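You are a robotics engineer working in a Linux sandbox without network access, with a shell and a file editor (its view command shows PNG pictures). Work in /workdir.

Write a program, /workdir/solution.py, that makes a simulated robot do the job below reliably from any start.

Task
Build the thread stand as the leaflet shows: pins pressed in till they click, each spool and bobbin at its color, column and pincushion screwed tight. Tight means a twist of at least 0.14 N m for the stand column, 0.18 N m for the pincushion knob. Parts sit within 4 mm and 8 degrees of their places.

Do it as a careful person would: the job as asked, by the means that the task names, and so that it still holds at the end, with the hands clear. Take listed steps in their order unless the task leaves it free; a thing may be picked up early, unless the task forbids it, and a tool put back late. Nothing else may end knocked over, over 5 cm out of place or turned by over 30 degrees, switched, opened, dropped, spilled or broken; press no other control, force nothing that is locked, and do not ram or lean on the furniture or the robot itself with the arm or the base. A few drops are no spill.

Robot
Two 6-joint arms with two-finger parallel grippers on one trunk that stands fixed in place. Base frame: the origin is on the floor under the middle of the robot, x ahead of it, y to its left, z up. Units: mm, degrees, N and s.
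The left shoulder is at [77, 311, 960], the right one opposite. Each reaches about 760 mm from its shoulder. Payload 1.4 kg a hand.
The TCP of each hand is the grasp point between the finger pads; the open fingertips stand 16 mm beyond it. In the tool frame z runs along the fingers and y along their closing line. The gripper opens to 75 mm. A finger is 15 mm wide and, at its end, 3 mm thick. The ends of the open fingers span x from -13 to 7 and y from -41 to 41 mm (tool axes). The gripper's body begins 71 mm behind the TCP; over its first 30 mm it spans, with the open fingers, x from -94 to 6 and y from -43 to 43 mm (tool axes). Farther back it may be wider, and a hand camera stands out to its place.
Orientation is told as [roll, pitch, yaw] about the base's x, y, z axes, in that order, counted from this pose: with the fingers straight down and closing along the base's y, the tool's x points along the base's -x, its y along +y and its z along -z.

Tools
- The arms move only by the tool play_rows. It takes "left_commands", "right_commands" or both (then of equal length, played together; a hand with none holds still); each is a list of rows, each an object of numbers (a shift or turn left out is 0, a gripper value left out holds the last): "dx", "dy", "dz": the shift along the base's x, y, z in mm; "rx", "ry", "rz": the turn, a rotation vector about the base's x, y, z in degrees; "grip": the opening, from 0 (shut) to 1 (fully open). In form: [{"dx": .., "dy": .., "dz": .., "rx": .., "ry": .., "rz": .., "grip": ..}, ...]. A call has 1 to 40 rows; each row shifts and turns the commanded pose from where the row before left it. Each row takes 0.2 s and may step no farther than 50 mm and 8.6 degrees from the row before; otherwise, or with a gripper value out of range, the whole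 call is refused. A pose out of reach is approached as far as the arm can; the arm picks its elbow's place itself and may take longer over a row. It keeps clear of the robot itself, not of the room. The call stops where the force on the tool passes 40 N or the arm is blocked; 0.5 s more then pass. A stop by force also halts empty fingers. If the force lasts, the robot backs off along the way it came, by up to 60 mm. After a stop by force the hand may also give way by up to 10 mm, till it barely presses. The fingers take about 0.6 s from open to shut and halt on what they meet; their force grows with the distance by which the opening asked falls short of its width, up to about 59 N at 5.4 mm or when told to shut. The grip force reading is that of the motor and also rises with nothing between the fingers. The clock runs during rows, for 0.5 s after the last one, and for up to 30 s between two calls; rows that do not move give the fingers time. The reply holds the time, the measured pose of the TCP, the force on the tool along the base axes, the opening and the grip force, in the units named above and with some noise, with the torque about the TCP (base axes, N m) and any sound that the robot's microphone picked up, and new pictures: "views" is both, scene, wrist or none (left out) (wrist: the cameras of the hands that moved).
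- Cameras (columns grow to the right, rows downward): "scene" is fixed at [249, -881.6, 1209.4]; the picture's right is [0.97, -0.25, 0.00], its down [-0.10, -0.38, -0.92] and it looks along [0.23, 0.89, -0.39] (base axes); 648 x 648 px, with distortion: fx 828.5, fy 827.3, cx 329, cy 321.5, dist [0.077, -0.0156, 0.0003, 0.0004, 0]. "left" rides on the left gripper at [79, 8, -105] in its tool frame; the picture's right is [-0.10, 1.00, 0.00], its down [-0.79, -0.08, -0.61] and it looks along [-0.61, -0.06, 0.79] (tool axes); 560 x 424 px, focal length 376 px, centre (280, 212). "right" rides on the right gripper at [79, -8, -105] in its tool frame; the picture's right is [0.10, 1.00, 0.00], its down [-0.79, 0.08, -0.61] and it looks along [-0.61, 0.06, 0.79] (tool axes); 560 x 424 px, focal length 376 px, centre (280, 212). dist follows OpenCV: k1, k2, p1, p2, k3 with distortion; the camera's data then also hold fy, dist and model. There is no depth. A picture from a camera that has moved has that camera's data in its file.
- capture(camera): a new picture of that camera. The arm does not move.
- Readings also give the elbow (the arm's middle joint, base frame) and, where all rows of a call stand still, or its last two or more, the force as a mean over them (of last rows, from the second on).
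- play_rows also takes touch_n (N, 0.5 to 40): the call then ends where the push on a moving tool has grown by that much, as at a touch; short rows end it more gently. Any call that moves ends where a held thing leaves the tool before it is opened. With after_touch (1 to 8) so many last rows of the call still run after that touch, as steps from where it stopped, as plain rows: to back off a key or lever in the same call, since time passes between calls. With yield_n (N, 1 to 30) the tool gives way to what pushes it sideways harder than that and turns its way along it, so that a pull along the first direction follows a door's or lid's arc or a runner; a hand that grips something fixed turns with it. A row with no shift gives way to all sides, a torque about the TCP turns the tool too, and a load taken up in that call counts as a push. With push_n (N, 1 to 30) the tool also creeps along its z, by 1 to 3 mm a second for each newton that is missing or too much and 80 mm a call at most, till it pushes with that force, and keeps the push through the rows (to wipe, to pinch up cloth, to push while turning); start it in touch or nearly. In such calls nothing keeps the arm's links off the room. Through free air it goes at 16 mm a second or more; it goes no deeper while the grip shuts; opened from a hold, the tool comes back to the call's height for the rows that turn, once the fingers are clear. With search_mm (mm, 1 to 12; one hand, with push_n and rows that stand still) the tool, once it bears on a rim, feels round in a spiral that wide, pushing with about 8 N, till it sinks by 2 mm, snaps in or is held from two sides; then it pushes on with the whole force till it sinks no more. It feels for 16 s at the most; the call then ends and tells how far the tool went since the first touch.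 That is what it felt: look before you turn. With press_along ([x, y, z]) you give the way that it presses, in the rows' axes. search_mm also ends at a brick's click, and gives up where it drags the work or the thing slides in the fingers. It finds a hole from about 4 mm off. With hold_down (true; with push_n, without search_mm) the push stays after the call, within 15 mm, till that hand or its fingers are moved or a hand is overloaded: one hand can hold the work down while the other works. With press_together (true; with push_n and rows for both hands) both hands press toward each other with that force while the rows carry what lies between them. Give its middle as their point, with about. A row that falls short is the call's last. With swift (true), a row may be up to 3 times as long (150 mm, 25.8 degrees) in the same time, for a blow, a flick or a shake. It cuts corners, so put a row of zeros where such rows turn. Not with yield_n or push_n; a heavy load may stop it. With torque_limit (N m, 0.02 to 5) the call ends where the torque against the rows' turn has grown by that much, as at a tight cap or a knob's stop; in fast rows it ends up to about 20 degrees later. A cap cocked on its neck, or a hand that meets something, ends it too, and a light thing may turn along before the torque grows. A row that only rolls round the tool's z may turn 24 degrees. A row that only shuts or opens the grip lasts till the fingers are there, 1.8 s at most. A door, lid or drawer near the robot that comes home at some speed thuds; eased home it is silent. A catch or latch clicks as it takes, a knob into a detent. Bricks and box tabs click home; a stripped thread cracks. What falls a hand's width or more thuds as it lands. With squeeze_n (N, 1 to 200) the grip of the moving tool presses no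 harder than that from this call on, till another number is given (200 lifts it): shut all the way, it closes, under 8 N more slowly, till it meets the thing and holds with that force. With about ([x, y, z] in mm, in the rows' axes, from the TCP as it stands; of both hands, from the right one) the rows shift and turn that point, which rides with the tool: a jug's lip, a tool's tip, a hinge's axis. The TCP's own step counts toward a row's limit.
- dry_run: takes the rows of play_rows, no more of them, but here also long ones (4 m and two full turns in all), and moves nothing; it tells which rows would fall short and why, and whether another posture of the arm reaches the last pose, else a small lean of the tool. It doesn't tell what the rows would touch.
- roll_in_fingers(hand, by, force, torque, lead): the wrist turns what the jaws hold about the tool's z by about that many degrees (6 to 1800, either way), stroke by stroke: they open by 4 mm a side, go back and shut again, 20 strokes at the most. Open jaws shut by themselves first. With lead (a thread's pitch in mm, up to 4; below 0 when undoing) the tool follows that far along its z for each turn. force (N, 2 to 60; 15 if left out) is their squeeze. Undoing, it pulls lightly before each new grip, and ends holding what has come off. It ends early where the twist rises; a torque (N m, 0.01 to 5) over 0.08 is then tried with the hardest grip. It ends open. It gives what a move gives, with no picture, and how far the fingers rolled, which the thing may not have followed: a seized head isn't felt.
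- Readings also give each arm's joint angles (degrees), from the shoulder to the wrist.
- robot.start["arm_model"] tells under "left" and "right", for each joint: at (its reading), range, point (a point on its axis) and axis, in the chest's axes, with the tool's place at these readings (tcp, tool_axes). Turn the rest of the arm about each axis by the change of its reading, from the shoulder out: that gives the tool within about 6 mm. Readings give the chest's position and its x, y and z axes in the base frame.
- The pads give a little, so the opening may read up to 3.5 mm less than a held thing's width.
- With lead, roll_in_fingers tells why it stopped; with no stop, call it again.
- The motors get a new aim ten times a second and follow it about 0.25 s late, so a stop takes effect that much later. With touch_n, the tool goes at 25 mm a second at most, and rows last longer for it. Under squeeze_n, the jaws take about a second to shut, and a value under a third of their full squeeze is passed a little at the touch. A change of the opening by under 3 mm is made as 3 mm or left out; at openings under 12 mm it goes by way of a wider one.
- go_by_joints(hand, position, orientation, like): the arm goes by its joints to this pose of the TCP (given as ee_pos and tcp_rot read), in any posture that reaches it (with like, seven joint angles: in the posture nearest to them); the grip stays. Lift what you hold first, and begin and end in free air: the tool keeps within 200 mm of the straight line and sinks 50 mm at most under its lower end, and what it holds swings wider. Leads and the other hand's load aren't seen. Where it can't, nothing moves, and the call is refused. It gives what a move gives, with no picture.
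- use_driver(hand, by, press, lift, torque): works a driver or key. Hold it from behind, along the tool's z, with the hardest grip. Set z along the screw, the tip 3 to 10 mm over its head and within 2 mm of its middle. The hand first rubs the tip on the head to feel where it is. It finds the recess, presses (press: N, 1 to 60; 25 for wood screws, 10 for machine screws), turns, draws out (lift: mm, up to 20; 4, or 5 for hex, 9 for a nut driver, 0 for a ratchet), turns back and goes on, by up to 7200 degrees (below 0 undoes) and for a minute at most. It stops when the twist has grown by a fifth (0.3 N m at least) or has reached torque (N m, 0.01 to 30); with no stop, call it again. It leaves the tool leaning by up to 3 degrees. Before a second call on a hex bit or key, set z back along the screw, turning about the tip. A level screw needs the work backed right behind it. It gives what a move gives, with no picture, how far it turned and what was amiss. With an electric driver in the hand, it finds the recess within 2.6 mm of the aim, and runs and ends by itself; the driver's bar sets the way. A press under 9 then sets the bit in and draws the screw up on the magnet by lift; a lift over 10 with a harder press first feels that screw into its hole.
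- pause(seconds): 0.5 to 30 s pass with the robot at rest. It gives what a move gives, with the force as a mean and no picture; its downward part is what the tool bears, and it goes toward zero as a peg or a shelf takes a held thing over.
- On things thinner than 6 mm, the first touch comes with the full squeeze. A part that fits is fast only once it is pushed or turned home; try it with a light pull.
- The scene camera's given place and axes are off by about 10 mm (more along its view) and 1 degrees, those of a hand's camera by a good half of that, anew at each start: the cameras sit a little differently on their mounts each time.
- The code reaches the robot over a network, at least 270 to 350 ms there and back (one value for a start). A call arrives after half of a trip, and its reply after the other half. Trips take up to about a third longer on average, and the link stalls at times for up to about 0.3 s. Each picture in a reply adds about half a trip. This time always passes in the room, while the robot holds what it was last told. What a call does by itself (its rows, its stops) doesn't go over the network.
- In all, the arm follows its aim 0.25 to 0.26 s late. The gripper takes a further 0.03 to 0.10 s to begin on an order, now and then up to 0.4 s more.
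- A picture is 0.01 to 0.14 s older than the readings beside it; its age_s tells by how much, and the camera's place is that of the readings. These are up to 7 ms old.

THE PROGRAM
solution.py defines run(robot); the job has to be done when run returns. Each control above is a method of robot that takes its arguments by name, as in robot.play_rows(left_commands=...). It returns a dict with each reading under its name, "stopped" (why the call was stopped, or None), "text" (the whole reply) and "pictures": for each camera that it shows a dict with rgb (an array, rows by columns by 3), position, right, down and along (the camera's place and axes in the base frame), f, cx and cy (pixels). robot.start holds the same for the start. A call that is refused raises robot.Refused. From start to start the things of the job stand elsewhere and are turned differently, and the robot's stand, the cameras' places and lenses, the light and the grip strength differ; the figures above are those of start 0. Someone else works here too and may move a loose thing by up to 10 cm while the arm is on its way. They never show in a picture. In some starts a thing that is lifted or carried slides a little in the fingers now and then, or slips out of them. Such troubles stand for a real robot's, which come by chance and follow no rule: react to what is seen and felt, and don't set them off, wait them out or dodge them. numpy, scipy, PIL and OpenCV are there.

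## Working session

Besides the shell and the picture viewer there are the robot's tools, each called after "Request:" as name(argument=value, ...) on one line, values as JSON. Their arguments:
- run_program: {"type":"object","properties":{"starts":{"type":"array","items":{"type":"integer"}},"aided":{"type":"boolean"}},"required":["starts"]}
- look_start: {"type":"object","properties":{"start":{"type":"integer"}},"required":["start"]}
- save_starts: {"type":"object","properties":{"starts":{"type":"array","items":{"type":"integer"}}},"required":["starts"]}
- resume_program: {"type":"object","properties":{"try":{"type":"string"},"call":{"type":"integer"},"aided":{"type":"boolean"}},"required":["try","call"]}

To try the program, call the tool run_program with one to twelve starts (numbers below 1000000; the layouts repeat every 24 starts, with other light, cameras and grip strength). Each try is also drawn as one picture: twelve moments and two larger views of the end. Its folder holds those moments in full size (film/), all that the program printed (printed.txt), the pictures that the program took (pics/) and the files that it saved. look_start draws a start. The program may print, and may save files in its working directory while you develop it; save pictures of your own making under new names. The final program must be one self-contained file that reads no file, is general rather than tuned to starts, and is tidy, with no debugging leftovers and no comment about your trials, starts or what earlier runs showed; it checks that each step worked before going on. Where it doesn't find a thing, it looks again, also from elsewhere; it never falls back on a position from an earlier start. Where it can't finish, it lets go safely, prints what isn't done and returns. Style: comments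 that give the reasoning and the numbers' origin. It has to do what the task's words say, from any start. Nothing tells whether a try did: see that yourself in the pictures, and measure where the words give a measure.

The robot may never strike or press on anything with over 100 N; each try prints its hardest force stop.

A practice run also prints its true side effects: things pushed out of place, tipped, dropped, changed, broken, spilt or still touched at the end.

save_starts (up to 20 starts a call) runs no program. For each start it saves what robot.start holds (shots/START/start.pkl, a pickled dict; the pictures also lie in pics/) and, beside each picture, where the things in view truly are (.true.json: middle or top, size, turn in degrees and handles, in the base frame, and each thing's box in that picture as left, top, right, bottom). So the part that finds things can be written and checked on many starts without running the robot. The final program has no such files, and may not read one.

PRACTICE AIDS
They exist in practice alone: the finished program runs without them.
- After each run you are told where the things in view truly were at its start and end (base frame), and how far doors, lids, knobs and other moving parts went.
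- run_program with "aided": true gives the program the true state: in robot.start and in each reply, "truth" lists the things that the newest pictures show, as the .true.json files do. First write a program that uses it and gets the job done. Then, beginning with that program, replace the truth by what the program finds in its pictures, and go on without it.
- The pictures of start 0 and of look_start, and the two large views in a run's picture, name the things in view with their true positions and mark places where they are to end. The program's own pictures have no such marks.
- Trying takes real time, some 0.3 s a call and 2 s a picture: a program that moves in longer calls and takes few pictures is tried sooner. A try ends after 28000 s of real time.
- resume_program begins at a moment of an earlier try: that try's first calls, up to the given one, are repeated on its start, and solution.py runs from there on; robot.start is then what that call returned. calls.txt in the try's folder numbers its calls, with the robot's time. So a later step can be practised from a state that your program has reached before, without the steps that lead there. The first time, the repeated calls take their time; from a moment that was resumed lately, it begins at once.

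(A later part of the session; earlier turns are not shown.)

```bash
cd /workdir && cat src/85_handle.py src/80_look.py
```

```text
# ---------------------------------------------------------------------------
# Handling: picking up, carrying, setting down
# ---------------------------------------------------------------------------

# Pins and threaded parts take the full grip (200 lifts the limit); the light ones need little.
HARD_GRIP, LIGHT_GRIP = 200, 18


def hand_for(held, R, target, rise=0.0):
    """The pose, turned as little as can be from R, that brings a held part to a target."""
    R = swing(R @ held.axis, target.axis) @ R
    return target.p + rise * UP - R @ held.p, R


class Hands(Eyes):
    def __init__(self, robot):
        super().__init__(robot)
        # The grasp in use, and how the part sat in it when that was last known well.
        self.grasp = self.gripped = None

    def reach(self, hold, thing, views=()):
        """Lower the open fingers round a thing, checking on the way that it is still there."""
        arm, grasp = hold.arm, hold.grasp
        arm.grip(grasp.opening)
        views = [view for view in views if view.arm is arm]
        views.append(self.go(arm, arm.joints_for(*grasp.hand(hold.thing, hold.rise))))
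        spun = hold.thing
        for rise in (7, 0):
            if self.refit(spun, views[-1:]).support < 0.35:
                raise Trouble(f"the {thing.shape.name} is not where it was")
            spun = self.refit(spun, views)
            if rise:
                arm.line(*grasp.hand(spun, rise), 50, views="wrist")
                views.append(arm.view())
        arm.line(*grasp.hand(spun), 20)
        arm.settle(*grasp.hand(spun), within=1.1, point=grasp.pad, tries=6)
        return spun

    def close(self, arm, grasp, shape):
        arm.grip(0, squeeze_n=HARD_GRIP if shape in (PIN, COLUMN, CUSHION, STUD) else LIGHT_GRIP)
        # The pads give by up to 3.5 mm.
        if not max(grasp.width - 4.5, 0.8) < arm.opening < grasp.width + 2.5:
            arm.grip(grasp.opening)
            raise Trouble(f"the fingers did not close on the {shape.name}")

    def pick(self, hold, thing, views):
        arm, grasp = hold.arm, hold.grasp
        spun = self.reach(hold, thing, views)
        held = spun.relative(*arm.pose())
        self.close(arm, grasp, thing.shape)
        # Closing centres the part between the pads and squares it with them.
        planned = grasp.part(thing.shape)
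        held.p[1] = planned.p[1]
        held.R = swing(held.axis, held.axis * [1, 0, 1]) @ held.R
        arm.held, self.gripped, self.grasp = held, held, grasp
        self.table.loose.remove(thing)
        p, R = arm.pose()
        arm.line(p + hold.rise * UP, R, 35, free=False, views="wrist")
        self.sight_held(arm.view(), carried=True)

    def has_dropped(self, arm):
        return arm.opening < max(self.grasp.width - 6, 0.8)

    def sight_held(self, view, carried=False):
        """Bring the held part's pose in the tool frame up to date with a picture, and return it.

        One picture tells little of its distance, so that stays near what was known before.
        After a carry, or if it fits badly, it may have slid down or tipped.
        """
        arm, (p, R) = view.arm, view.tool
        guess, pivot = self.gripped.carried(p, R), p + R @ self.grasp.pad
        if self.has_dropped(arm):
            raise Trouble(f"the {guess.shape.name} has slipped out of the fingers")

        def fitted(thing, start=None):
            return fit(thing, [view], (0.6, 0.6, 1.5), (2, 2, 2), (6, 4, 3, 2), pivot=pivot, start=start)

        def slid(thing):
            """The thing slid to where its foot's outline fits clearly better, if there is such a place."""
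            outline, slides = thing.outline(view), np.outer(np.arange(-28, 21) / 2, UP)
            foot = (outline[0] - thing.at(0)) @ thing.axis < 4
            scores = view.match([column[foot] for column in outline],
                                view.project(thing.at(0) + slides) - view.project(thing.at(0))).sum(0) / max(foot.sum(), 1)
            clearly = scores.max() > max(0.35, scores[26:31].max() + 0.2)
            return thing.carried(slides[scores.argmax()], np.eye(3)) if clearly else thing

        seen = steady = fitted(guess, arm.held.carried(p, R))
        if carried and (lower := slid(steady)) is not steady:
            seen = max(fitted(lower), steady, key=lambda thing: thing.support - 0.05 * (thing is steady))
        if seen.support < 0.5:
            # It swings freely about the line between the pads, and rocks a little across it.
            tipped = [slid(guess.relative(pivot, np.eye(3)).carried(pivot, turn(R @ [rock, tilt, 0] * DEG)))
                      for tilt in range(-42, 43, 6) for rock in (-6, -3, 0, 3, 6)]
            tipped.sort(key=lambda thing: -view.agreement(thing.outline(view)))
            seen = max([seen, *map(fitted, tipped[:8])], key=lambda thing: thing.support + 0.15 * (thing is seen))
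        if seen.support < 0.3:
            raise Trouble(f"the {guess.shape.name} does not show between the fingers")
        arm.held = seen.relative(p, R)
        if seen is not steady:
            self.gripped = arm.held
        return arm.held

    def bears_at(self, arm, depth):
        """The held part rests on a rim, yet seems that far below it: so it is nearer along the camera's sight."""
        if abs(depth) > 6:
            raise Trouble(f"the {arm.held.shape.name} does not come down where it should")
        sight = arm.held.at(0) - arm.lens()[0]
        arm.held = self.gripped = arm.held.carried(sight * depth / (arm.pose()[1] @ sight)[2], np.eye(3))

    def carry(self, hold):
        """Bring the held part over its destination. Returns the hand's turn there and its picture."""
        arm = hold.arm
        planned = self.grasp.part(arm.held.shape)
        if norm(arm.held.p - planned.p) > 4 or angle(arm.held.axis, planned.axis) > 6 * DEG:
            hold = self.planner.hold(arm, self.grasp.as_seen(arm.held), hold.thing, hold.rise)
            if hold is None:
                raise Trouble(f"the {arm.held.shape.name} sits too badly in the fingers")
        p, R = hand_for(arm.held, hold.grasp.hand(hold.thing)[1], hold.thing, hold.rise)
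        return hold, R, self.go(arm, arm.joints_for(p, R, spare=3 * DEG))

    def let_go(self, arm, rise):
        arm.relax()
        arm.grip(self.grasp.opening)
        arm.held = None
        self.withdraw(arm, rise)

    def withdraw(self, arm, rise):
        """Go straight up as far as the arm reaches, and the rest by the shoulder."""
        (p, R), straight = arm.pose(), rise
        while straight > 5 and arm.joints_for(p + straight * UP, R, spare=3 * DEG) is None:
            straight -= 5
        if straight > 5:
            arm.line(p + straight * UP, R, 50, views="wrist")
        if straight < rise:
            arm.rise(rise - straight)

    def put(self, hold):
        """Set the held part down on bare ground."""
        arm = hold.arm
        hold, R, view = self.carry(hold)
        # A part that the picture does not show is still set down, by what was known of it.
        with contextlib.suppress(Trouble):
            self.sight_held(view, carried=True)
        held, rest = arm.held, hold.thing
        if self.has_dropped(arm):
            raise Trouble(f"the {held.shape.name} has slipped out of the fingers")
        arm.line(*hand_for(held, R, rest, 5), 35, free=False)
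        arm.sink(held.carried(*arm.pose()).p[2] - rest.p[2] + 1.5, 2.5)
        left = held.carried(*arm.pose())
        # A part that leans on its rim rights itself.
        self.table.loose.append(left if left.axis[2] < 0.7 else resting(left.shape, left.at(0), self.table.grounds(left.p)[-1]))
        self.let_go(arm, hold.rise)

    def put_aside(self, arm):
        """Set the held part down in any way that the grasp allows."""
        grasp, thing = self.grasp.as_seen(arm.held), arm.held.carried(*arm.pose())
        for tilt, place in itertools.product((0, 90 * DEG, angle(thing.axis, UP)),
                                             self.planner.free_places(arm, thing, 4)):
            if tilt == 0 and thing.shape is PIN:
                continue
            holds = [self.planner.hold(arm, grasp, resting(thing.shape, place, place[2], tilt, bearing * DEG))
                     for bearing in range(0, 360 if tilt else 1, 45)]
            if any(holds):
                self.grasp = grasp
                return self.put(min(filter(None, holds), key=lambda hold: hold.cost))
        raise Trouble(f"there is no room to set the {thing.shape.name} down")

    def recover(self):
        """After trouble: get the hands clear and empty."""
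        for arm in self.arms:
            if arm.held and self.has_dropped(arm):
                # It has fallen, most likely not far from here.
                self.table.loose.append(resting(arm.held.shape, arm.pose()[0], TABLE))
                arm.held = None
            for _ in range(4):
                if self.planner.leeway(arm, arm.q, arm.opening, arm.held) < 10:
                    self.withdraw(arm, 30)
            if arm.held:
                self.put_aside(arm)


# ---------------------------------------------------------------------------
# Looking
# ---------------------------------------------------------------------------

# Poses of the left hand (x, y, z, azimuth, tilt), mirrored for the right one. They pass well
# over the tallest loose part, and together they see that half of the table from all sides.
HOME = (270, 440, 975, 0, 0)
OVERVIEWS = [(280, 400, 980, -30, 15), (400, 400, 920, 60, 15), (400, 300, 980, 60, 15),
             (340, 300, 980, 30, 15), (460, 200, 920, -30, 15), (280, 200, 980, 30, 15),
             (280, 100, 980, 30, 15), (230, 100, 980, 0, 15)]
# The order of the search: what is easily told comes first and is not mistaken for the rest.
PARTS = [DISH, COLUMN, CUSHION, *SPOOLS.values(), *BOBBINS.values(), *[PIN] * len(COLOURS), THIMBLE]


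def posture(arm, x, y, z, azimuth, tilt):
    return arm.joints_for(np.array([x, y * arm.sign, z], float),
                          tool_rotation(azimuth * arm.sign * DEG, tilt * DEG), spare=4 * DEG)


class Eyes:
    """Moves the hands' cameras about and keeps the table's model true."""

    def __init__(self, robot):
        self.arms = [Arm(robot, side) for side in ("left", "right")]
        self.table = self.planner = None

    # -- Getting about. One arm works at a time, and the other waits at home.

    def travel(self, arm, goal, **options):
        if goal is None:
            raise Trouble(f"the {arm.side} arm does not reach that far")
        way = self.planner.way(arm, goal, arm.held) if self.planner else [arm.q, goal]
        arm.follow(paced(way, 170 if arm.held else 250), **options)

    def park(self, arm):
        if abs(arm.q - posture(arm, *HOME)).max() > 6 * DEG:
            self.travel(arm, posture(arm, *HOME))

    def go(self, arm, goal):
        """Bring an arm to a posture and return what it sees from there."""
        for other in self.arms:
            if other is not arm:
                self.park(other)
        self.travel(arm, goal, views="wrist")
        return arm.view()

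    def nearest_arm(self, place):
        return min(self.arms, key=lambda arm: apart(arm.root, place))

    def look_at(self, arm, target, count, nearest=170):
        views = []
        for _ in range(count):
            views.append(self.go(arm, self.planner.viewpoint(arm, target, views, nearest)))
        return views

    def overview(self, arm):
        goals = [posture(arm, *pose) for pose in OVERVIEWS]
        return [self.go(arm, goal) for goal in goals
                if goal is not None and (not self.planner or self.planner.leeway(arm, goal, arm.opening) > 22)]

    # -- The first survey

    def survey(self):
        """Calibrate the arms on the base, then map the table and the parts on it."""
        calibration, views = Calibration(self.arms), []
        self.table = self.planner = None
        for arm in self.arms:
            self.park(arm)
        for arm in self.arms:
            arm.grip(FULL_OPENING)
            seen = self.overview(arm)
            calibration.add_fingers(seen)
            views += seen
        calibration.solve()
        for view in views:
            view.place()
            calibration.add(view)
        for arm in self.arms * 3:
            if sum(view.arm is arm for view, *_ in calibration.sightings) < 6 or len(views) < 28:
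                calibration.solve()
                views += self.circle_base(arm, calibration, views)
        # A sound fit leaves less than the noise that was allowed for.
        if len(calibration.sightings) < 10 or calibration.solve() > 2.5:
            raise Trouble("the arms could not be calibrated on the base")
        for view in views:
            view.place()
        self.table = Table(calibration.base, views)
        self.planner = Planner(self.arms, self.table)
        self.list_parts(views)
        # The pins are too thin to be sure of from afar, and the hands are to work between them.
        pins = [thing.p for thing in self.table.loose if thing.shape is PIN]
        if pins:
            rack = np.median(pins, axis=0)
            self.list_parts(views + self.look_at(self.nearest_arm(rack), rack, 3, 270))
        self.table.mark_rack()

    def list_parts(self, views):
        self.table.loose = []
        for shape in dict.fromkeys(PARTS):
            count = PARTS.count(shape)
            self.table.loose += self.table.candidates(shape, views, count + 5, undisturbed=True)[:count]

    def circle_base(self, arm, calibration, views):
        """Six looks at the base in postures as unlike as can be, which tells the joints' errors apart."""
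        rough = calibration.base or next(filter(None, map(spot_base, views)), None)
        if rough is None:
            raise Trouble("the base is nowhere to be seen")
        target, options = at_height(rough.p, BASE_TOP), []
        for distances in aims(arm, target, range(260, 460, 30), range(-45, 46, 15), (0, 15, 30, 45),
                              (-45, -20, 0, 20, 45)):
            options += [(q, eye) for q, eye in distances if min(arm.pose_at(q)[0][2], eye[2] - 10) > 905][:1]
        used = [view.motors for view in views if view.arm is arm and norm(view.eye - target) < 470] + [arm.q]
        goals, seen = [], []
        for _ in range(min(6, len(options))):
            goals.append(max(options, key=lambda option: min(norm(option[0] - q) for q in used + goals)
                             / norm(option[1] - target))[0])
        while goals:
            seen.append(self.go(arm, goals.pop(int(np.argmin([norm(q - arm.q) for q in goals])))))
            calibration.add(seen[-1])
        return seen

    # -- Keeping track of the base and the parts

    def sight_base(self, view):
        """The base's pose as this very picture shows it, which the table's model then follows."""
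        base, others = self.table.base, list(self.table.loose)
        if view.arm.held:
            others.append(view.arm.held.carried(*view.tool))
        others = [thing for thing in others if apart(thing.p, base.p) < 200]

        def fitted(guess):
            return fit(guess, [view], (4, 4, 1.5), (0.4, 0.4, 5), (6, 4, 3, 2), others=others)

        seen = fitted(search(base, [view], (7, 7), others=others))
        if seen.support < 0.55:
            # It has been turned or moved.
            tried = [search(Thing(base.shape, rough.p, rot_z(yaw * DEG)), [view], (22, 22), others=others)
                     for rough in filter(None, (base, spot_base(view))) for yaw in range(0, 360, 8)]
            seen = max([seen, *map(fitted, sorted(tried, key=lambda thing: -thing.evidence)[:4])], key=merit)
        if seen.support < 0.42 or seen.evidence < 40:
            raise Trouble("the base is not where it was")
        self.table.base = Thing(base.shape, at_height(seen.p, base.p[2]), rot_z(math.atan2(*seen.R[1::-1, 0])))
        return seen

    def find_base(self):
        for arm, nearest in itertools.product(sorted(self.arms, key=lambda arm: not arm.held), (280, 380)):
            try:
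                return self.sight_base(self.look_at(arm, at_height(self.table.base.p, BASE_TOP), 1, nearest)[0])
            except Trouble:
                continue
        raise Trouble("the base was lost from sight")

    def refit(self, thing, views):
        """A resting part after new looks at it; its support tells whether it is still there."""
        others = [other for other in self.table.things() if apart(other.p, thing.p) < 200
                  and (other.shape is not thing.shape or apart(other.p, thing.p) > 4)]
        start = search(thing, views, (6, 6), others=others)
        return fit(thing, views, (3, 3, 1), (0.7, 0.7, 4), others=others, start=start)

    def inspect(self, guess):
        """Look at a supposed part from two sides. Returns it, or None, and the pictures."""
        table, shape = self.table, guess.shape
        if guess not in table.loose:
            table.loose.append(guess)
        views = self.look_at(self.nearest_arm(guess.p), guess.p, 2)
        table.loose.remove(guess)
        for index, neighbour in enumerate(table.loose):
            if apart(neighbour.p, guess.p) < 120 and (seen := self.refit(neighbour, views)).support > 0.55:
                table.loose[index] = seen if seen.evidence > 25 else neighbour
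        thing = table.recognise(shape, {tilt for tilts, *_ in SIGNS[shape] for tilt in tilts}, guess.p, views)
        if thing is None or thing.support < 0.45 or thing.evidence < 25 or not table.plausible(thing):
            return None, views
        # A part that nearly stands or lies flat on the ground does so exactly.
        tilt = angle(thing.axis, UP)
        flat = round(tilt / (90 * DEG)) * 90 * DEG
        if abs(tilt - flat) < 6 * DEG and (shape.reversible or flat != 90 * DEG):
            flat = 0.0 if shape.reversible and flat > 90 * DEG else flat
            rests = [resting(shape, thing.p, ground, flat, math.atan2(*thing.axis[1::-1]))
                     for ground in table.grounds(thing.p, shape, flat)]
            rest = min(rests, key=lambda rest: abs(rest.p[2] - thing.p[2]))
            thing = self.refit(rest, views) if abs(rest.p[2] - thing.p[2]) < 6 else thing
        table.loose.append(thing)
        return thing, views

    def find(self, shape):
        """A loose part of a shape and close pictures of it. If it is not where it was, the
        search goes round that place and then over the whole table."""
        known = sorted((thing for thing in self.table.loose if thing.shape is shape),
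                       key=lambda thing: apart(thing.p, self.table.base.p))

        def guesses():
            yield from known
            for place in [thing.p for thing in known[:1]] + [self.table.base.p]:
                yield from self.table.candidates(shape, self.look_at(self.nearest_arm(place), place, 4, 270))[:2]
            views = [view for arm in self.arms for view in self.overview(arm)]
            yield from self.table.candidates(shape, views, 10)[:5]

        for guess in guesses():
            thing, views = self.inspect(guess)
            if thing:
                return thing, views
        raise Trouble(f"the {shape.name} is nowhere to be seen")
```

```bash
cd /workdir && cat src/30_arm.py src/20_hand.py
```

```text
# ---------------------------------------------------------------------------
# The arms
# ---------------------------------------------------------------------------

# What lies between an arm's readings and its true pose, with the value that is
# expected and its spread. The task tells of some mm and 2 to 6 degrees in all,
# and of about 5 mm and 0.6 degrees for the camera's mount.
OFFSETS, BACKLASH, SAG = slice(0, 6), slice(6, 12), slice(12, 15)
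FOOT_SHIFT, FOOT_TURN, LENS_SHIFT, LENS_TURN = (slice(i, i + 3) for i in (15, 18, 21, 24))
ERROR_MEAN = np.r_[np.zeros(6), np.array([-.15, -.06, -.02, -.04, -.11, -.1, .45, -.5, .2]) * DEG,
                   np.zeros(12)]
ERROR_SPREAD = np.r_[np.array([2, 2, 2, 4, 4, 4] + [.06] * 6 + [.3] * 3) * DEG,
                     [12] * 3, [.7 * DEG] * 3, [6] * 3, [.6 * DEG] * 3]
# A joint sticks till its command leads it by about this much, backward and forward.
FRICTION_LEAD = np.array([[-.45, -1.9, -1.1, -.8, -.8, -.8], [.45, 1.4, .7, .8, .8, .8]]) * DEG
# N mm for each radian that a command leads beyond that, from pressing on the table.
STIFFNESS = np.array([80, 80, 80, 20, 10, 10]) * 1000.0
# How far each joint moves the fingers (mm per radian), roughly.
LEVERS = np.array([500, 520, 400, 230, 170, 60.0])
# How far (mm) a nudge of each joint may miss: the elbow and the wrist's pitch start with a jerk.
JERKS = np.array([0.25, 0.2, 1.5, 0.6, 0.45, 0.2])
ROW_KEYS = ("dx", "dy", "dz", "rx", "ry", "rz")


def gravity_levers(q):
    """How far out the weight hangs from shoulder, elbow and wrist, about 1 at full reach."""
    fore = q[1] + q[2] - math.pi / 2
    level = math.cos(fore + q[3])
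    elbow = FOREARM * math.cos(fore) + FOREARM_RISE * math.sin(fore) + WRIST * level
    wrist = (WRIST + 130 * math.cos(q[4])) * level
    return np.array([(UPPER_ARM * math.sin(q[1]) + elbow) / 400, elbow / 400, wrist / 200])


class Arm:
    """One arm. Poses are true ones, as far as `errors` has been calibrated."""

    def __init__(self, robot, side):
        self.robot, self.side = robot, side
        self.sign = 1 if side == "left" else -1
        self.root = np.array([60.0, 300.0 * self.sign, 960.0])
        self.mount = camera_mount(self.sign)
        self.errors = ERROR_MEAN.copy()
        self.lead, self.effort = FRICTION_LEAD.copy(), np.full((2, 6), 0.85)
        # `held` is the part between the fingers, in the tool frame.
        self.white, self.held, self.clicked = None, None, False
        self.read(robot.start)
        self.command = self.motors.copy()

    # -- Readings and poses

    def read(self, reply):
        """The joints are worked out from the TCP's reading, which has finer steps than theirs."""
        roll, pitch, yaw = np.array(reply[self.side + "_tcp_rot"]) * DEG
        R = rot_z(yaw) @ rot_y(pitch) @ rot_x(roll) @ FINGERS_DOWN
        self.motors = inverse(self.root, np.array(reply[self.side + "_ee_pos"]), R)
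        self.opening = reply[self.side + "_gripper_width"]
        self.reply = reply
        self.clicked |= "snap" in str(reply.get("heard"))

    @property
    def going(self):
        """Which way each motor presses on its link, from -1 to 1."""
        return np.tanh((self.command - self.motors) / (0.15 * DEG))

    @property
    def q(self):
        """The links' angles: they trail the motors by their backlash."""
        return self.motors + self.errors[BACKLASH] * self.going

    def pose_at(self, q, errors=None):
        e = self.errors if errors is None else errors
        true = q + e[OFFSETS]
        true[1:4] += e[SAG] * gravity_levers(true)
        p, R = forward(np.zeros(3), true)
        foot = turn(e[FOOT_TURN])
        return self.root + e[FOOT_SHIFT] + foot @ p, foot @ R

    def pose(self):
        return self.pose_at(self.q)

    def lens(self, errors=None):
        """The camera's pose in the tool frame."""
        e = self.errors if errors is None else errors
        return self.mount[0] + e[LENS_SHIFT], turn(e[LENS_TURN]) @ self.mount[1]

    def joints_for(self, p, R, spare=0.0):
        """Link angles for a true pose, or None if they pass the planning range by more than `spare`."""
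        e = self.errors
        foot = turn(-e[FOOT_TURN])
        q = inverse(np.zeros(3), foot @ (p - self.root - e[FOOT_SHIFT]), foot @ R)
        if q is None:
            return None
        q[1:4] -= e[SAG] * gravity_levers(q)
        q -= e[OFFSETS]
        return q if (q > JOINT_LOW - spare).all() and (q < JOINT_HIGH + spare).all() else None

    # -- Moves

    def send(self, commands, **options):
        """Play joint commands as rows, split where a row would pass 50 mm or 8.6 degrees."""
        rows, last = [], self.command
        p, R = forward(self.root, last)
        for command in commands:
            p1, R1 = forward(self.root, command)
            parts = int(max(norm(p1 - p) / 45, norm(turn_of(R1 @ R.T)) / (7.8 * DEG))) + 1
            for part in range(1, parts + 1):
                between = last + (command - last) * part / parts
                p1, R1 = forward(self.root, between)
                step = np.r_[p1 - p, turn_of(R1 @ R.T) / DEG]
                rows.append((dict(zip(ROW_KEYS, step.tolist())), between))
                p, R = p1, R1
            last = command
        for first in range(0, len(rows), 40):
            chunk = rows[first:first + 40]
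            self.read(self.robot.play_rows(**{self.side + "_commands": [r for r, _ in chunk]}, **options))
            self.command = chunk[-1][1]
            short = [value for key, value in self.reply.items() if "out of reach" in key]
            if self.reply["stopped"] or short:
                why = self.reply["stopped"] or short[0]
                self.take_hold()
                raise Trouble(f"the {self.side} arm was stopped: {why}")

    def take_hold(self):
        """After a stop the commanded pose is unknown, so it is set anew where the arm is."""
        self.command = self.motors
        self.read(self.robot.go_by_joints(hand=self.side, position=self.reply[self.side + "_ee_pos"],
                                          orientation=self.reply[self.side + "_tcp_rot"]))

    def follow(self, goals, slack=0.6, free=True, **options):
        """Pass through link angles, a row each, with every joint led by its friction.

        A joint that is within `slack` mm of its goal is left standing. In free air
        the lead that each joint ends with is kept for the next move.
        """
        at, command, commands = self.q, self.command, []
        going, moved = np.zeros(6), np.zeros(6)
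        for goal in goals:
            off = goal - at
            moving = (abs(off) * LEVERS > slack) | (off * going > 0)
            moved = np.where(moving & (off * going < 0), 0, moved) + off * moving
            going = np.where(moving, np.sign(off), going)
            at = np.where(moving, goal, at)
            lead = np.where(going > 0, self.lead[1], self.lead[0]) - self.errors[BACKLASH] * going
            command = np.where(moving, goal + lead, command)
            commands.append(command)
        self.send(commands + [command], **options)
        if free:
            lead = self.command - self.motors
            for j in np.flatnonzero(abs(moved) > 0.5 * DEG):
                k = int(going[j] > 0)
                self.lead[k, j] += 0.4 * np.clip(lead[j] - self.lead[k, j], -0.6 * DEG, 0.6 * DEG)

    def line(self, p, R, speed, **options):
        """Go straight to a pose."""
        here, turned = self.pose()
        swung = turn_of(R @ turned.T)
        shares = np.linspace(0, 1, int(norm(p - here) / 15 + norm(swung) / 0.15) + 2)[1:]
        goals = [self.joints_for(here + (p - here) * s, turn(swung * s) @ turned, spare=4 * DEG) for s in shares]
        if any(goal is None for goal in goals):
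            raise Trouble(f"the {self.side} arm cannot go straight there")
        self.follow(paced([self.q] + goals, speed), **options)

    def press_lead(self, q, force):
        """How far the command has to lead for the hand to press with a force."""
        return jacobian(q)[:3].T @ force / STIFFNESS

    def relax(self):
        """Stop pressing: bring the command back within the joints' friction."""
        middle = self.lead.mean(0)
        lead = np.clip(self.command - self.motors, *(middle + 0.6 * (self.lead - middle)))
        self.send([(self.command + self.motors + lead) / 2, self.motors + lead])

    def sink(self, way, force):
        """Lower the hand `way` mm, or till it bears on something with about that force.

        The shoulder does it alone, since it starts with hardly a jerk. Its friction may be
        a degree more than was learnt, so it gets up to three more shoves to break loose,
        and one more once it has moved.
        """
        lever = -jacobian(self.q)[2, 1]
        goal, most = self.pose()[0][2] - way, force * lever / STIFFNESS[1]
        lead, shoves = self.lead[1, 1], 3
        for _ in range(14):
            height, command = self.pose()[0][2], self.command.copy()
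            if height < goal + 0.7:
                return
            step = min((height - goal) / lever, most)
            command[1] = self.motors[1] + lead + step
            self.send([command - [0, step * share, 0, 0, 0, 0] for share in (0.7, 0.35, 0, 0)])
            if height - self.pose()[0][2] > 0.6:
                shoves = min(shoves, 1)
            elif lead - self.lead[1, 1] + step > most - 0.2 * DEG and (shoves := shoves - 1) < 0:
                return
            else:
                lead += 0.4 * DEG

    def rise(self, way):
        """Lift the hand by the shoulder alone, which takes a part off a rim without dragging it."""
        step = np.eye(6)[1] * way / jacobian(self.q)[2, 1]
        self.follow([self.q + step * share for share in (0.2, 0.6, 1)], free=False)

    def view(self):
        """The picture that came with the last reply, or else a new one."""
        if self.side not in self.reply["pictures"]:
            self.send([self.command], views="wrist")
        return View(self, self.reply["pictures"][self.side])

    def grip(self, opening, **options):
        row = {"grip": float(np.clip(opening / FULL_OPENING, 0, 1))}
        self.read(self.robot.play_rows(**{self.side + "_commands": [row]}, **options))

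    def settle(self, p, R, within, point, loose=None, tries=8):
        """Nudge the joints till a point of the hand (tool frame) is that near its place.

        Joints break loose with a jerk, so as few as will do are moved; each nudge starts
        gently and grows only while its joint stays stuck. A lean of 4 degrees, a spin of 8
        and a miss of 6 mm along the direction `loose` each count as one millimetre.
        """
        weights = np.diag([1, 1, 1, 14, 14, 7.0])
        if loose is not None:
            weights[:3, :3] -= 5 / 6 * np.outer(loose, loose)
        middle, half = self.lead.mean(0), np.ptp(self.lead, axis=0) / 2
        self.effort += 0.2 * (0.85 - self.effort) * (tries > 0)
        for attempt in range(tries + 1):
            q, (here, turned) = self.q, self.pose()
            miss = weights @ np.r_[p + R @ point - here - turned @ point, turn_of(R @ turned.T)]
            if (off := max(norm(miss[:3]), norm(miss[3:]))) < within or attempt == tries:
                return off
            slopes = jacobian(q)
            slopes[:3] += np.cross(slopes[3:].T, turned @ point).T
            step = sparse_step(weights @ slopes, miss)
            needed, side = step != 0, ((step > 0).astype(int), np.arange(6))
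            way = np.where(needed, np.sign(step), np.sign(self.command - self.motors - middle))
            command = q + middle + way * (half * np.where(needed, self.effort[side], 0.4) - self.errors[BACKLASH])
            self.send([command + 0.8 * step] * 2)
            share = (self.q - q) / np.where(needed, step, 1)
            change = np.where(share < 0.35, 0.15, -0.12 * np.clip(share - 1.2, 0, 3))
            self.effort[side] = np.clip(self.effort[side] + needed * change, 0.2, 1.8)


def sparse_step(slopes, miss):
    """The turn of up to four joints that is likely to leave least of a miss."""
    options = []
    for joints in (list(chosen) for count in range(1, 5) for chosen in itertools.combinations(range(6), count)):
        # A joint goes about a third more or less than it is asked to.
        rows = np.vstack([slopes[:, joints], np.diag(np.linalg.norm(slopes[:, joints], axis=0) / 3)])
        wanted, step = np.r_[miss, np.zeros(len(joints))], np.zeros(6)
        step[joints] = np.linalg.lstsq(rows, wanted, rcond=None)[0]
        options.append((norm(rows @ step[joints] - wanted) ** 2 + norm(JERKS[joints]) ** 2, step))
    return min(options, key=lambda option: option[0])[1]


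def paced(corners, speed):
    """Rows along a line of joint angles, at up to `speed` mm a second, easing in and out."""
    corners = np.array(corners)
    poses = [forward(np.zeros(3), q) for q in corners]
    # A turn counts as the way of a point 250 mm off its axis.
    ways = [max(norm(b[0] - a[0]), 250 * norm(turn_of(b[1] @ a[1].T)), 200 * abs(step).max(), 1e-6)
            for a, b, step in zip(poses, poses[1:], np.diff(corners, axis=0))]
    along = np.r_[0, np.cumsum(ways)]
    row = 0.2 * speed
    count = 1
    while True:
        ease = np.minimum(0.35 * np.arange(1, count + 1), 0.12 * np.arange(count, 0, -1) ** 1.5)
        steps = np.minimum(row, ease * max(row, 20))
        if steps.sum() >= along[-1]:
            break
        count += 1
    marks = np.cumsum(steps) * along[-1] / steps.sum()
    return list(np.array([np.interp(marks, along, joint) for joint in corners.T]).T)


# ---------------------------------------------------------------------------
# The hand's shape, in the tool frame. The task gives the finger ends and the
# body; the rest is measured from pictures that one hand took of the other.
# ---------------------------------------------------------------------------

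FULL_OPENING = 75.0
# Cuts through a finger: z, from x, to x, and its thickness at these two ends.
FINGER_CUTS = np.array([(16, -6, 6, 3, 3.5), (1, -20, 6, 4, 6), (-9, -26, 6, 5, 8),
                        (-22, -34, 6, 8, 14), (-43, -51, 6, 14, 23), (-50, -64, 6, 17, 26),
                        (-64, -92, 6, 20, 26)], float)
# The corner of a finger's end that the camera sees as its apex (x, y beyond the pad, z).
FINGER_APEX = np.array([5.5, 2.3, 16.0])
# The carriage that the fingers ride on begins here (x, z).
CARRIAGE_EDGE = (12.0, -71.0)
# Boxes round the body, the wrist, the camera (of either hand) and its rod.
HAND_BOXES = np.array([[(-96, -46, -170), (12, 46, -69)], [(-118, -50, -270), (0, 50, -160)],
                       [(72, -21, -133), (104, 21, -101)], [(-20, -15, -124), (80, 15, -106)]], float)
# The camera is a cube of 24 mm that leans within its box.
CAMERA_CORNERS = [(x, y, z) for x, z in ((71, -115), (90, -100), (105, -119)) for y in (-21, 21)]


def finger_corners(cut, opening, side):
    z, back, front, thin, thick = cut
    corners = np.array([(back, 0, z), (front, 0, z), (back, thin, z), (front, thick, z)])
    return (corners + [0, opening / 2, 0]) * [1, side, 1]


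@functools.lru_cache(None)
def hand_corners(opening):
    """The points of the hand that come lowest, however it leans."""
    fingers = [finger_corners(cut, opening, side) for cut in FINGER_CUTS for side in (-1, 1)]
    return np.vstack(fingers + [list(itertools.product(*box.T)) for box in HAND_BOXES[:2]] + [CAMERA_CORNERS])


def hand_distance(points, opening):
    """About how far points (tool frame) are from the hand; below 0 inside."""
    x, y, z = points.T
    depths, backs, _, _, thicknesses = FINGER_CUTS[::-1].T
    beyond = abs(y) - opening / 2
    # The factors allow for the slant of the finger's back and outer face.
    gaps = [np.array([np.maximum(0.75 * (np.interp(z, depths, backs) - x), x - 6),
                      np.maximum(-beyond, 0.92 * (beyond - np.interp(z, depths, thicknesses))),
                      np.maximum(z - 16, -70 - z)])]
    gaps += [np.maximum(low - points, points - high).T for low, high in HAND_BOXES]
    gaps = np.array(gaps)
    return (np.sqrt((np.maximum(gaps, 0) ** 2).sum(1)) + np.minimum(gaps.max(1), 0)).min(0)


def camera_mount(sign):
    """Place and axes (right, down, along) of a hand's camera as the task gives them."""
    along = unit([-0.6092, -0.0597 * sign, 0.7908])
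    right = unit([-0.0974 * sign, 0.9953, 0.0])
    down = unit(cross(along, right))
    return np.array([79.0, 8.0 * sign, -105.0]), np.array([cross(down, along), down, along]).T
```

```bash
cd /workdir && cat src/75_plan.py
```

```text
# ---------------------------------------------------------------------------
# Planning: how to hold a part, where to set it down between, and how to get there
# ---------------------------------------------------------------------------

# For each shape: the heights over its foot at which it can be gripped, with its widths there;
# how far from the TCP toward the fingers' ends that may be; and how much it may lean when
# it is set down (degrees; less than half of what would tip it over).
GRIPS = {COLUMN: ({88: 24.8, 62: 20.6}, (0, 8), 0), PIN: ({61: 5.0, 45: 5.0}, (0,), 0),
         THIMBLE: ({13: 17.0}, (5, 10, 12), 15), DISH: ({10.5: 4.0}, (11,), 0),
         CUSHION: ({26: 43.0}, (3, 9), 8), STUD: ({8: 7.8}, (10, 12), 0)}
GRIPS.update({shape: ({34: 27.0, 25: 27.0}, (0, 7), 13) for shape in SPOOLS.values()})
GRIPS.update({shape: ({7.5: 20.0}, (10, 12), 25) for shape in BOBBINS.values()})
# Open fingers leave this much on each side of a part.
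GAP = 7.0
# One move more is worth this much in the costs below, where 1 is a slight drawback.
DETOUR = 3.0
# With the TCP this high, the fingers pass over a spool or the pincushion that has been moved unseen.
OVERHEAD = 835.0


class Grasp:
    """The hand's pose in a part's frame. It leans by `lean`, camera side down."""

    def __init__(self, shape, lean, height, depth, side=0.0):
        widths = GRIPS[shape][0]
        self.lean, self.width = lean, widths.get(height, 0.0)
        self.opening = self.width + 2 * GAP
        # The finger in the dish stands along a chord, and widens toward its back.
        self.pad = np.array([-3.0 if side else 0.0, 0.0, depth])
        self.R = tool_rotation(0, lean)
        self.p = np.array([0.0, side, height - shape.height / 2]) - self.R @ self.pad
        self.cost = 0.04 * depth + 0.3 * (height != max(widths))

    def hand(self, thing, rise=0.0):
        return thing.p + thing.R @ self.p + rise * UP, thing.R @ self.R

    def part(self, shape):
        """The part in the tool frame."""
        return Thing(shape, -self.p @ self.R, self.R.T)

    def as_seen(self, held):
        """This grasp as it has turned out, from the part's pose in the tool frame."""
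        grasp = copy.copy(self)
        grasp.p, grasp.R = -held.p @ held.R, held.R.T
        return grasp


@functools.lru_cache(None)
def grasps_of(shape):
    """All grasps that leave the part itself free. The dish is too wide, so its wall is taken."""
    def depths(lean):
        # A lying pin is so low that only the fingers' lowest corners reach past its middle.
        if shape is PIN and abs(math.sin(lean)) > 0.65:
            return [FINGER_APEX[2] - (PIN.radius - 6 * abs(math.cos(lean))) / abs(math.sin(lean))]
        return GRIPS[shape][1]

    grasps = [Grasp(shape, lean, *rest) for lean in np.arange(-174, 181, 6) * DEG
              for rest in itertools.product(GRIPS[shape][0], depths(lean), (-37.0, 37.0) if shape is DISH else (0.0,))]
    return [grasp for grasp in grasps if hand_distance((shape.surface - grasp.p) @ grasp.R, grasp.opening).min() > 1]


class Hold:
    """An arm that grips a thing; the thing's frame is spun about its axis to face the hand.
    The hand comes from, and leaves to, `rise` mm straight above."""

    def __init__(self, arm, grasp, thing, rise, cost):
        self.arm, self.grasp, self.thing, self.rise, self.cost = arm, grasp, thing, rise, cost


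class Seat:
    """A part's place on the base: the site, the height of its foot there, and the height
    at which that foot meets the hole or spike that takes it."""

    def __init__(self, shape, site, foot, entry):
        self.shape, self.site, self.foot, self.entry = shape, site, foot, entry

    def part(self):
        """The seated part in the base's frame."""
        middle = self.foot + self.shape.height / 2 - (BASE_TOP - BASE.height / 2)
        return Thing(self.shape, at_height(self.site, middle), np.eye(3))

    def on(self, base):
        return self.part().carried(base.p, base.R)


def strain(q):
    """Grows as joints near the ends of their ranges, where no room is left to correct.
    A nearly stretched elbow runs out of reach long before that."""
    slack = np.minimum(q - JOINT_LOW, JOINT_HIGH - q)
    return (1.5 * (np.maximum(1 - slack / (12 * DEG), 0) ** 2).sum() + 0.15 * q[4] ** 2 + 0.08 * q[5] ** 2
            + 2.5 * max(1 - (q[2] - JOINT_LOW[2]) / (30 * DEG), 0) ** 2)


def aims(arm, target, distances, azimuths, tilts, rolls):
    """For each way to turn the hand (degrees), its (joint angles, eye) that see a target from these distances."""
    outward = math.atan2(*(target - arm.root)[1::-1])
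    # The fingers leave the picture free between 8 and 31 degrees from the tool's z.
    ray = np.array([-math.sin(21 * DEG), 0, math.cos(21 * DEG)])
    for azimuth, tilt, roll in itertools.product(azimuths, tilts, rolls):
        R = tool_rotation(outward + azimuth * DEG, tilt * DEG, roll * DEG)
        eyes = [target - R @ ray * distance for distance in distances]
        yield [(q, eye) for eye in eyes if (q := arm.joints_for(eye - R @ arm.lens()[0], R)) is not None]


class Planner:
    def __init__(self, arms, table):
        self.arms, self.table = arms, table

    # -- Holds

    def cost(self, arm, grasp, thing, rise, obstacles):
        """What speaks against a hand's way down to a thing, or None if it cannot be done."""
        p, R = grasp.hand(thing)
        # Fingers may come very near the ground, since touching it does no harm. The body may not.
        corners = p + hand_corners(grasp.opening) @ R.T
        low = min(self.table.headroom(corners[:32]), self.table.headroom(corners[32:]) - 4)
        if low < (-1.5 if thing.shape is PIN else 0):
            return None
        down = arm.joints_for(p, R)
        up = None if down is None else arm.joints_for(p + rise * UP, R)
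        if up is None:
            return None
        room = 12.0
        for height in np.linspace(0, rise, int(rise / 25) + 2):
            room = min(room, self.table.elbow_room(p + height * UP, R, grasp.opening, obstacles))
            if room < 3:
                return None
        return (max(strain(down), strain(up)) + 4 * (1 - room / 12) ** 2 + 0.6 * max(0, 1 - low / 3)
                + self.blindness(arm, p + 0.5 * rise * UP, R, thing.p, obstacles))

    def blindness(self, arm, p, R, target, obstacles):
        """Grows with the share of a target's surroundings that other things hide from the camera."""
        points = target + np.array([(0, 0, 0), (0, 0, 18), (9, 0, 9), (-9, 0, 9), (0, 9, 9), (0, -9, 9)])
        eye, hidden = p + R @ arm.lens()[0], np.zeros(6, bool)
        for thing in obstacles:
            if 30 < apart(thing.p, target) < 170 and thing.shape is not PIN:
                hidden |= thing.covers(points, eye)
        return 3 * hidden.mean()

    def obstacles(self, thing):
        return [other for other in self.table.fitted() + self.table.loose
                if apart(other.p, thing.p) < 330 and (other.shape is not thing.shape or norm(other.p - thing.p) > 1)]

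    def hold(self, arm, grasp, thing, rise=None, leans=(0.0,)):
        """The best way for an arm to hold a thing by a grasp, or None.

        With leans, the thing rests on its rim instead, to be set down so.
        """
        obstacles, best = self.obstacles(thing), None
        tilt = angle(thing.axis, UP)
        outward = math.atan2(*(thing.p - arm.root)[1::-1])
        bearing = math.atan2(*thing.axis[1::-1]) if math.sin(tilt) > 0.02 else outward
        frames, spins = [rot_z(bearing) @ rot_y(tilt)], np.arange(-180, 180, 12) * DEG
        if thing.shape.reversible and tilt > 45 * DEG:
            frames.append(frames[0] @ rot_x(math.pi))
        if math.sin(tilt) > 0.85:
            # The fingers close about level on a lying part.
            spins = spins[abs(np.sin(spins)) < 0.42]
        top = thing.p[2] + thing.shape.rest_height(math.pi - tilt)
        for frame, lean, spin in itertools.product(frames, leans, spins):
            R = frame @ rot_z(spin) @ rot_y(lean)
            if R[2] @ grasp.R[:, 2] > -0.25:
                continue
            spun = Thing(thing.shape, thing.p, R)
            spun.p[2] += thing.shape.rest_height(angle(spun.axis, UP)) - thing.shape.rest_height(tilt)
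            # The fingers' ends are 16 mm beyond the TCP, and start 12 mm over the thing.
            height = rise or max(28, top + 28 - grasp.hand(spun)[0][2])
            cost = self.cost(arm, grasp, spun, height, obstacles)
            if cost is not None and (best is None or cost + 3 * abs(lean) < best.cost):
                best = Hold(arm, grasp, spun, height, cost + 3 * abs(lean))
        return best

    def seated(self, arm, grasp, seat):
        """A hold of a part at its seat. The camera best sees both with a lean near 20 degrees."""
        if not -13 * DEG < grasp.lean < 70 * DEG:
            return None
        hold = self.hold(arm, grasp, seat.on(self.table.base), rise=seat.entry - seat.foot + 25)
        if hold:
            # The picture ends 8 degrees from the tool's z, so a long part's foot may leave it.
            x, _, z = grasp.part(seat.shape).at(0) - arm.lens()[0]
            hold.cost += ((grasp.lean - 20 * DEG) / (22 * DEG)) ** 2 + max(15 - math.atan2(-x, z) / DEG, 0) ** 2 / 9
        return hold

    # -- Routes

    def free_places(self, arm, thing, count):
        """Places on bare, level ground that an arm reaches with ease, well off other things."""
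        room = np.minimum(room_in(self.table.bare & (self.table.relief == self.table.level)), self.table.inland - 25)
        for other in self.table.things():
            if other is not thing:
                room = np.minimum(room, cells_from(other.p) - (other.shape.size if other.axis[2] < 0.9
                                                               else other.shape.radius) - 12)
        need = thing.shape.size + 4
        score = np.minimum(room - need, 25) - 0.25 * abs(cells_from(arm.root) - 375) - 0.02 * cells_from(thing.p)
        score[room < need] = -np.inf
        places = []
        while len(places) < count and score.max() > -np.inf:
            cell = np.unravel_index(score.argmax(), score.shape)
            places.append(np.array([MAP_X[cell], MAP_Y[cell], self.table.level[cell]]))
            score[cells_from(places[-1]) < 90] = -np.inf
        return places

    def route(self, thing, seats):
        """The first move on the best way of a thing to one of some seats: (pick, put, seat).

        If no one grasp serves both ends, the thing is set down between, upright or lying
        another way round, and the seat is None.
        """
        shape = thing.shape
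        leans = tuple(np.unique(np.array([-1, 0, 1]) * GRIPS[shape][2] * DEG))
        pick = functools.lru_cache(None)(self.hold)
        put = functools.lru_cache(None)(functools.partial(self.hold, leans=leans))
        seated = functools.lru_cache(None)(self.seated)

        def moves(start, finish, ends):
            found = []
            for arm, grasp in itertools.product(self.arms, grasps_of(shape)):
                first = pick(arm, grasp, start) if apart(start.p, arm.root) < 720 else None
                found += [(first.cost + last.cost + grasp.cost, first, last, end)
                          for end in (ends if first else ()) if (last := finish(arm, grasp, end))]
            return sorted(found, key=lambda move: move[0])

        places = [place for arm in self.arms for place in self.free_places(arm, thing, 3)]
        places.sort(key=lambda place: apart(place, thing.p))
        upright = [resting(shape, place, place[2]) for place in places if shape is not PIN]
        tilt = {THIMBLE: 94, CUSHION: 65}.get(shape, 90) * DEG
        lying = [resting(shape, place, place[2], tilt, bearing * DEG) for place in places[:3] if shape is not DISH
                 for bearing in range(0, 180 if shape.reversible else 360, 30)]

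        @functools.lru_cache(None)
        def best(start, detours):
            """(cost, pick, put, seat) of the cheapest way found with so many detours at most."""
            ways = moves(start, seated, seats)[:1]
            for rest in (upright + lying) * (detours > 0):
                if ways and ways[0][0] < (DETOUR + 1.5) * (1 if rest.axis[2] > 0.9 and len(ways) == 1 else 2):
                    break
                for cost, first, last, _ in moves(start, put, [rest])[:1] if rest is not start else ():
                    if onward := best(rest, detours - 1):
                        ways = sorted(ways + [(cost + DETOUR + onward[0], first, last, None)], key=lambda way: way[0])
            return ways[0] if ways else None

        way = best(thing, 1) or best(thing, 2)
        if way is None:
            raise Trouble(f"there is no way to bring the {shape.name} to its place")
        return way[1:]

    def stroke(self, arm, thing):
        """The hold that begins an arm's longest clockwise turn of an upright thing, and that angle."""
        obstacles, best = self.obstacles(thing), (-np.inf, None, 0.0)
        outward = math.atan2(*(thing.p - arm.root)[1::-1])
        step = 6 * DEG
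        for grasp in grasps_of(thing.shape):
            if not 5 * DEG < grasp.lean < 50 * DEG or grasp.width < 24:
                continue
            run = []
            for spin in outward + np.arange(-20, 21) * step:
                spun = Thing(thing.shape, thing.p, rot_z(spin))
                cost = self.cost(arm, grasp, spun, 12, obstacles)
                run = [] if cost is None or cost > 2.2 else run + [cost]
                # A steep hand turns the part with its roll joint, which keeps the axis steadiest.
                sweep = min(len(run) - 1, 22) * step
                worth = sweep - 0.8 * grasp.lean - 0.3 * grasp.cost - 0.2 * np.mean(run[-23:] or [0])
                if sweep > 0 and worth > best[0] and self.cost(arm, grasp, spun, 45, obstacles) is not None:
                    best = (worth, Hold(arm, grasp, spun, 45, -worth), sweep)
        return best[1:]

    def nearer_base(self):
        """The handiest place to which the base can slide straight over bare table."""
        table, base = self.table, self.table.base
        room = room_in(table.relief == TABLE)
        for thing in table.loose:
            room = np.minimum(room, cells_from(thing.p) - thing.shape.size)
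        # Both arms work best at about 430 mm; a part 30 mm off the rim leaves room for fingers.
        cost = (sum(np.maximum(cells_from(arm.root) - 430, 0) ** 2 for arm in self.arms) / 2) ** 0.5
        cost += 0.1 * cells_from(base.p) + np.maximum(BASE.radius + 30 - room, 0)
        cost[(table.inland < BASE.radius + 25) | (room < BASE.radius + 5)] = np.inf
        for index in np.argsort(cost, axis=None)[:4000:3]:
            place = np.array([MAP_X.flat[index], MAP_Y.flat[index], base.p[2]])
            way = np.linspace(base.p, place, 30)
            if cost.flat[index] < np.inf and room[cell_of(way)].min() > min(BASE.radius + 4, room[cell_of(base.p)] - 1):
                return place
        return base.p

    # -- Ways through the air

    def leeway(self, arm, q, opening, held=None):
        """How far the hand and what it holds are from everything, up to 25 mm."""
        p, R = arm.pose_at(q)
        things = self.table.fitted() + self.table.loose
        room = min(self.table.headroom(p + hand_corners(round(opening)) @ R.T),
                   self.table.elbow_room(p, R, opening, things, 25))
        if held is not None:
            held = held.carried(p, R)
            points = held.surface()[::3]
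            room = min([room, self.table.headroom(points)]
                       + [thing.distance(points).min() for thing in things
                          if norm(thing.p - held.p) < thing.shape.size + held.shape.size + 25])
        return room

    def way(self, arm, goal, held=None):
        """A line of joint angles to a goal, raised at the shoulder as far as it takes to pass over things."""
        start, best = arm.q, (-np.inf, None)
        ends = [(arm.pose_at(q)[0], self.leeway(arm, q, arm.opening, held)) for q in (start, goal)]
        for lifts in sorted(itertools.product((0, 3, 7, 12, 20, 30), repeat=2), key=sum):
            corners = np.array([start, start, goal, goal])
            corners[1:3, 1] = np.maximum(corners[1:3, 1] - np.array(lifts) * DEG, JOINT_LOW[1])
            # A curve like the one that the lagging arm makes of these corners.
            s = np.linspace(0, 1, int(abs(np.diff(corners, axis=0)).max(1).sum() / (2 * DEG)) + 4)[:, None]
            curve = np.hstack([(1 - s) ** 3, 3 * s * (1 - s) ** 2, 3 * s * s * (1 - s), s ** 3]) @ corners
            slack = np.inf
            for q in curve[1:-1]:
                # Near its ends the way is as tight and as low as they are.
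                here = arm.pose_at(q)[0]
                need = min([22] + [room - 2 + 0.2 * norm(here - p) for p, room in ends])
                floor = min([OVERHEAD] + [p[2] - 3 + 0.3 * apart(here, p) for p, _ in ends])
                slack = min(slack, self.leeway(arm, q, arm.opening, held) - need, max(here[2] - floor, -1))
                if slack < best[0]:
                    break
            if slack >= 0:
                return curve
            if slack > best[0]:
                best = (slack, curve)
        if best[0] < -12:
            raise Trouble(f"the {arm.side} arm finds no free way")
        return best[1]

    def viewpoint(self, arm, target, earlier=(), nearest=170):
        """Joint angles for a near, free look at a target, from another side than earlier views."""
        def cost(option):
            q, eye = option
            sides = [angle(eye - target, view.eye - target) for view in earlier]
            return (norm(eye - target) / 60 + strain(q) + 0.4 * norm(q - arm.q)
                    + 4 * max(0, 1 - min(sides, default=1) / (45 * DEG))
                    + 2 * self.blindness(arm, *arm.pose_at(q), target, self.table.things()))

        def free(option):
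            q = option[0]
            return arm.pose_at(q)[0][2] > OVERHEAD and self.leeway(arm, q, arm.opening, arm.held) > 22

        options = [next(filter(free, distances), None)
                   for distances in aims(arm, target, nearest + np.array([0, 20, 40, 70, 120, 190, 270]),
                                         range(-75, 76, 15), (-12, 0, 15, 30, 45), (0,))]
        if not any(options):
            raise Trouble(f"the {arm.side} arm cannot look there")
        return min(filter(None, options), key=cost)[0]
```

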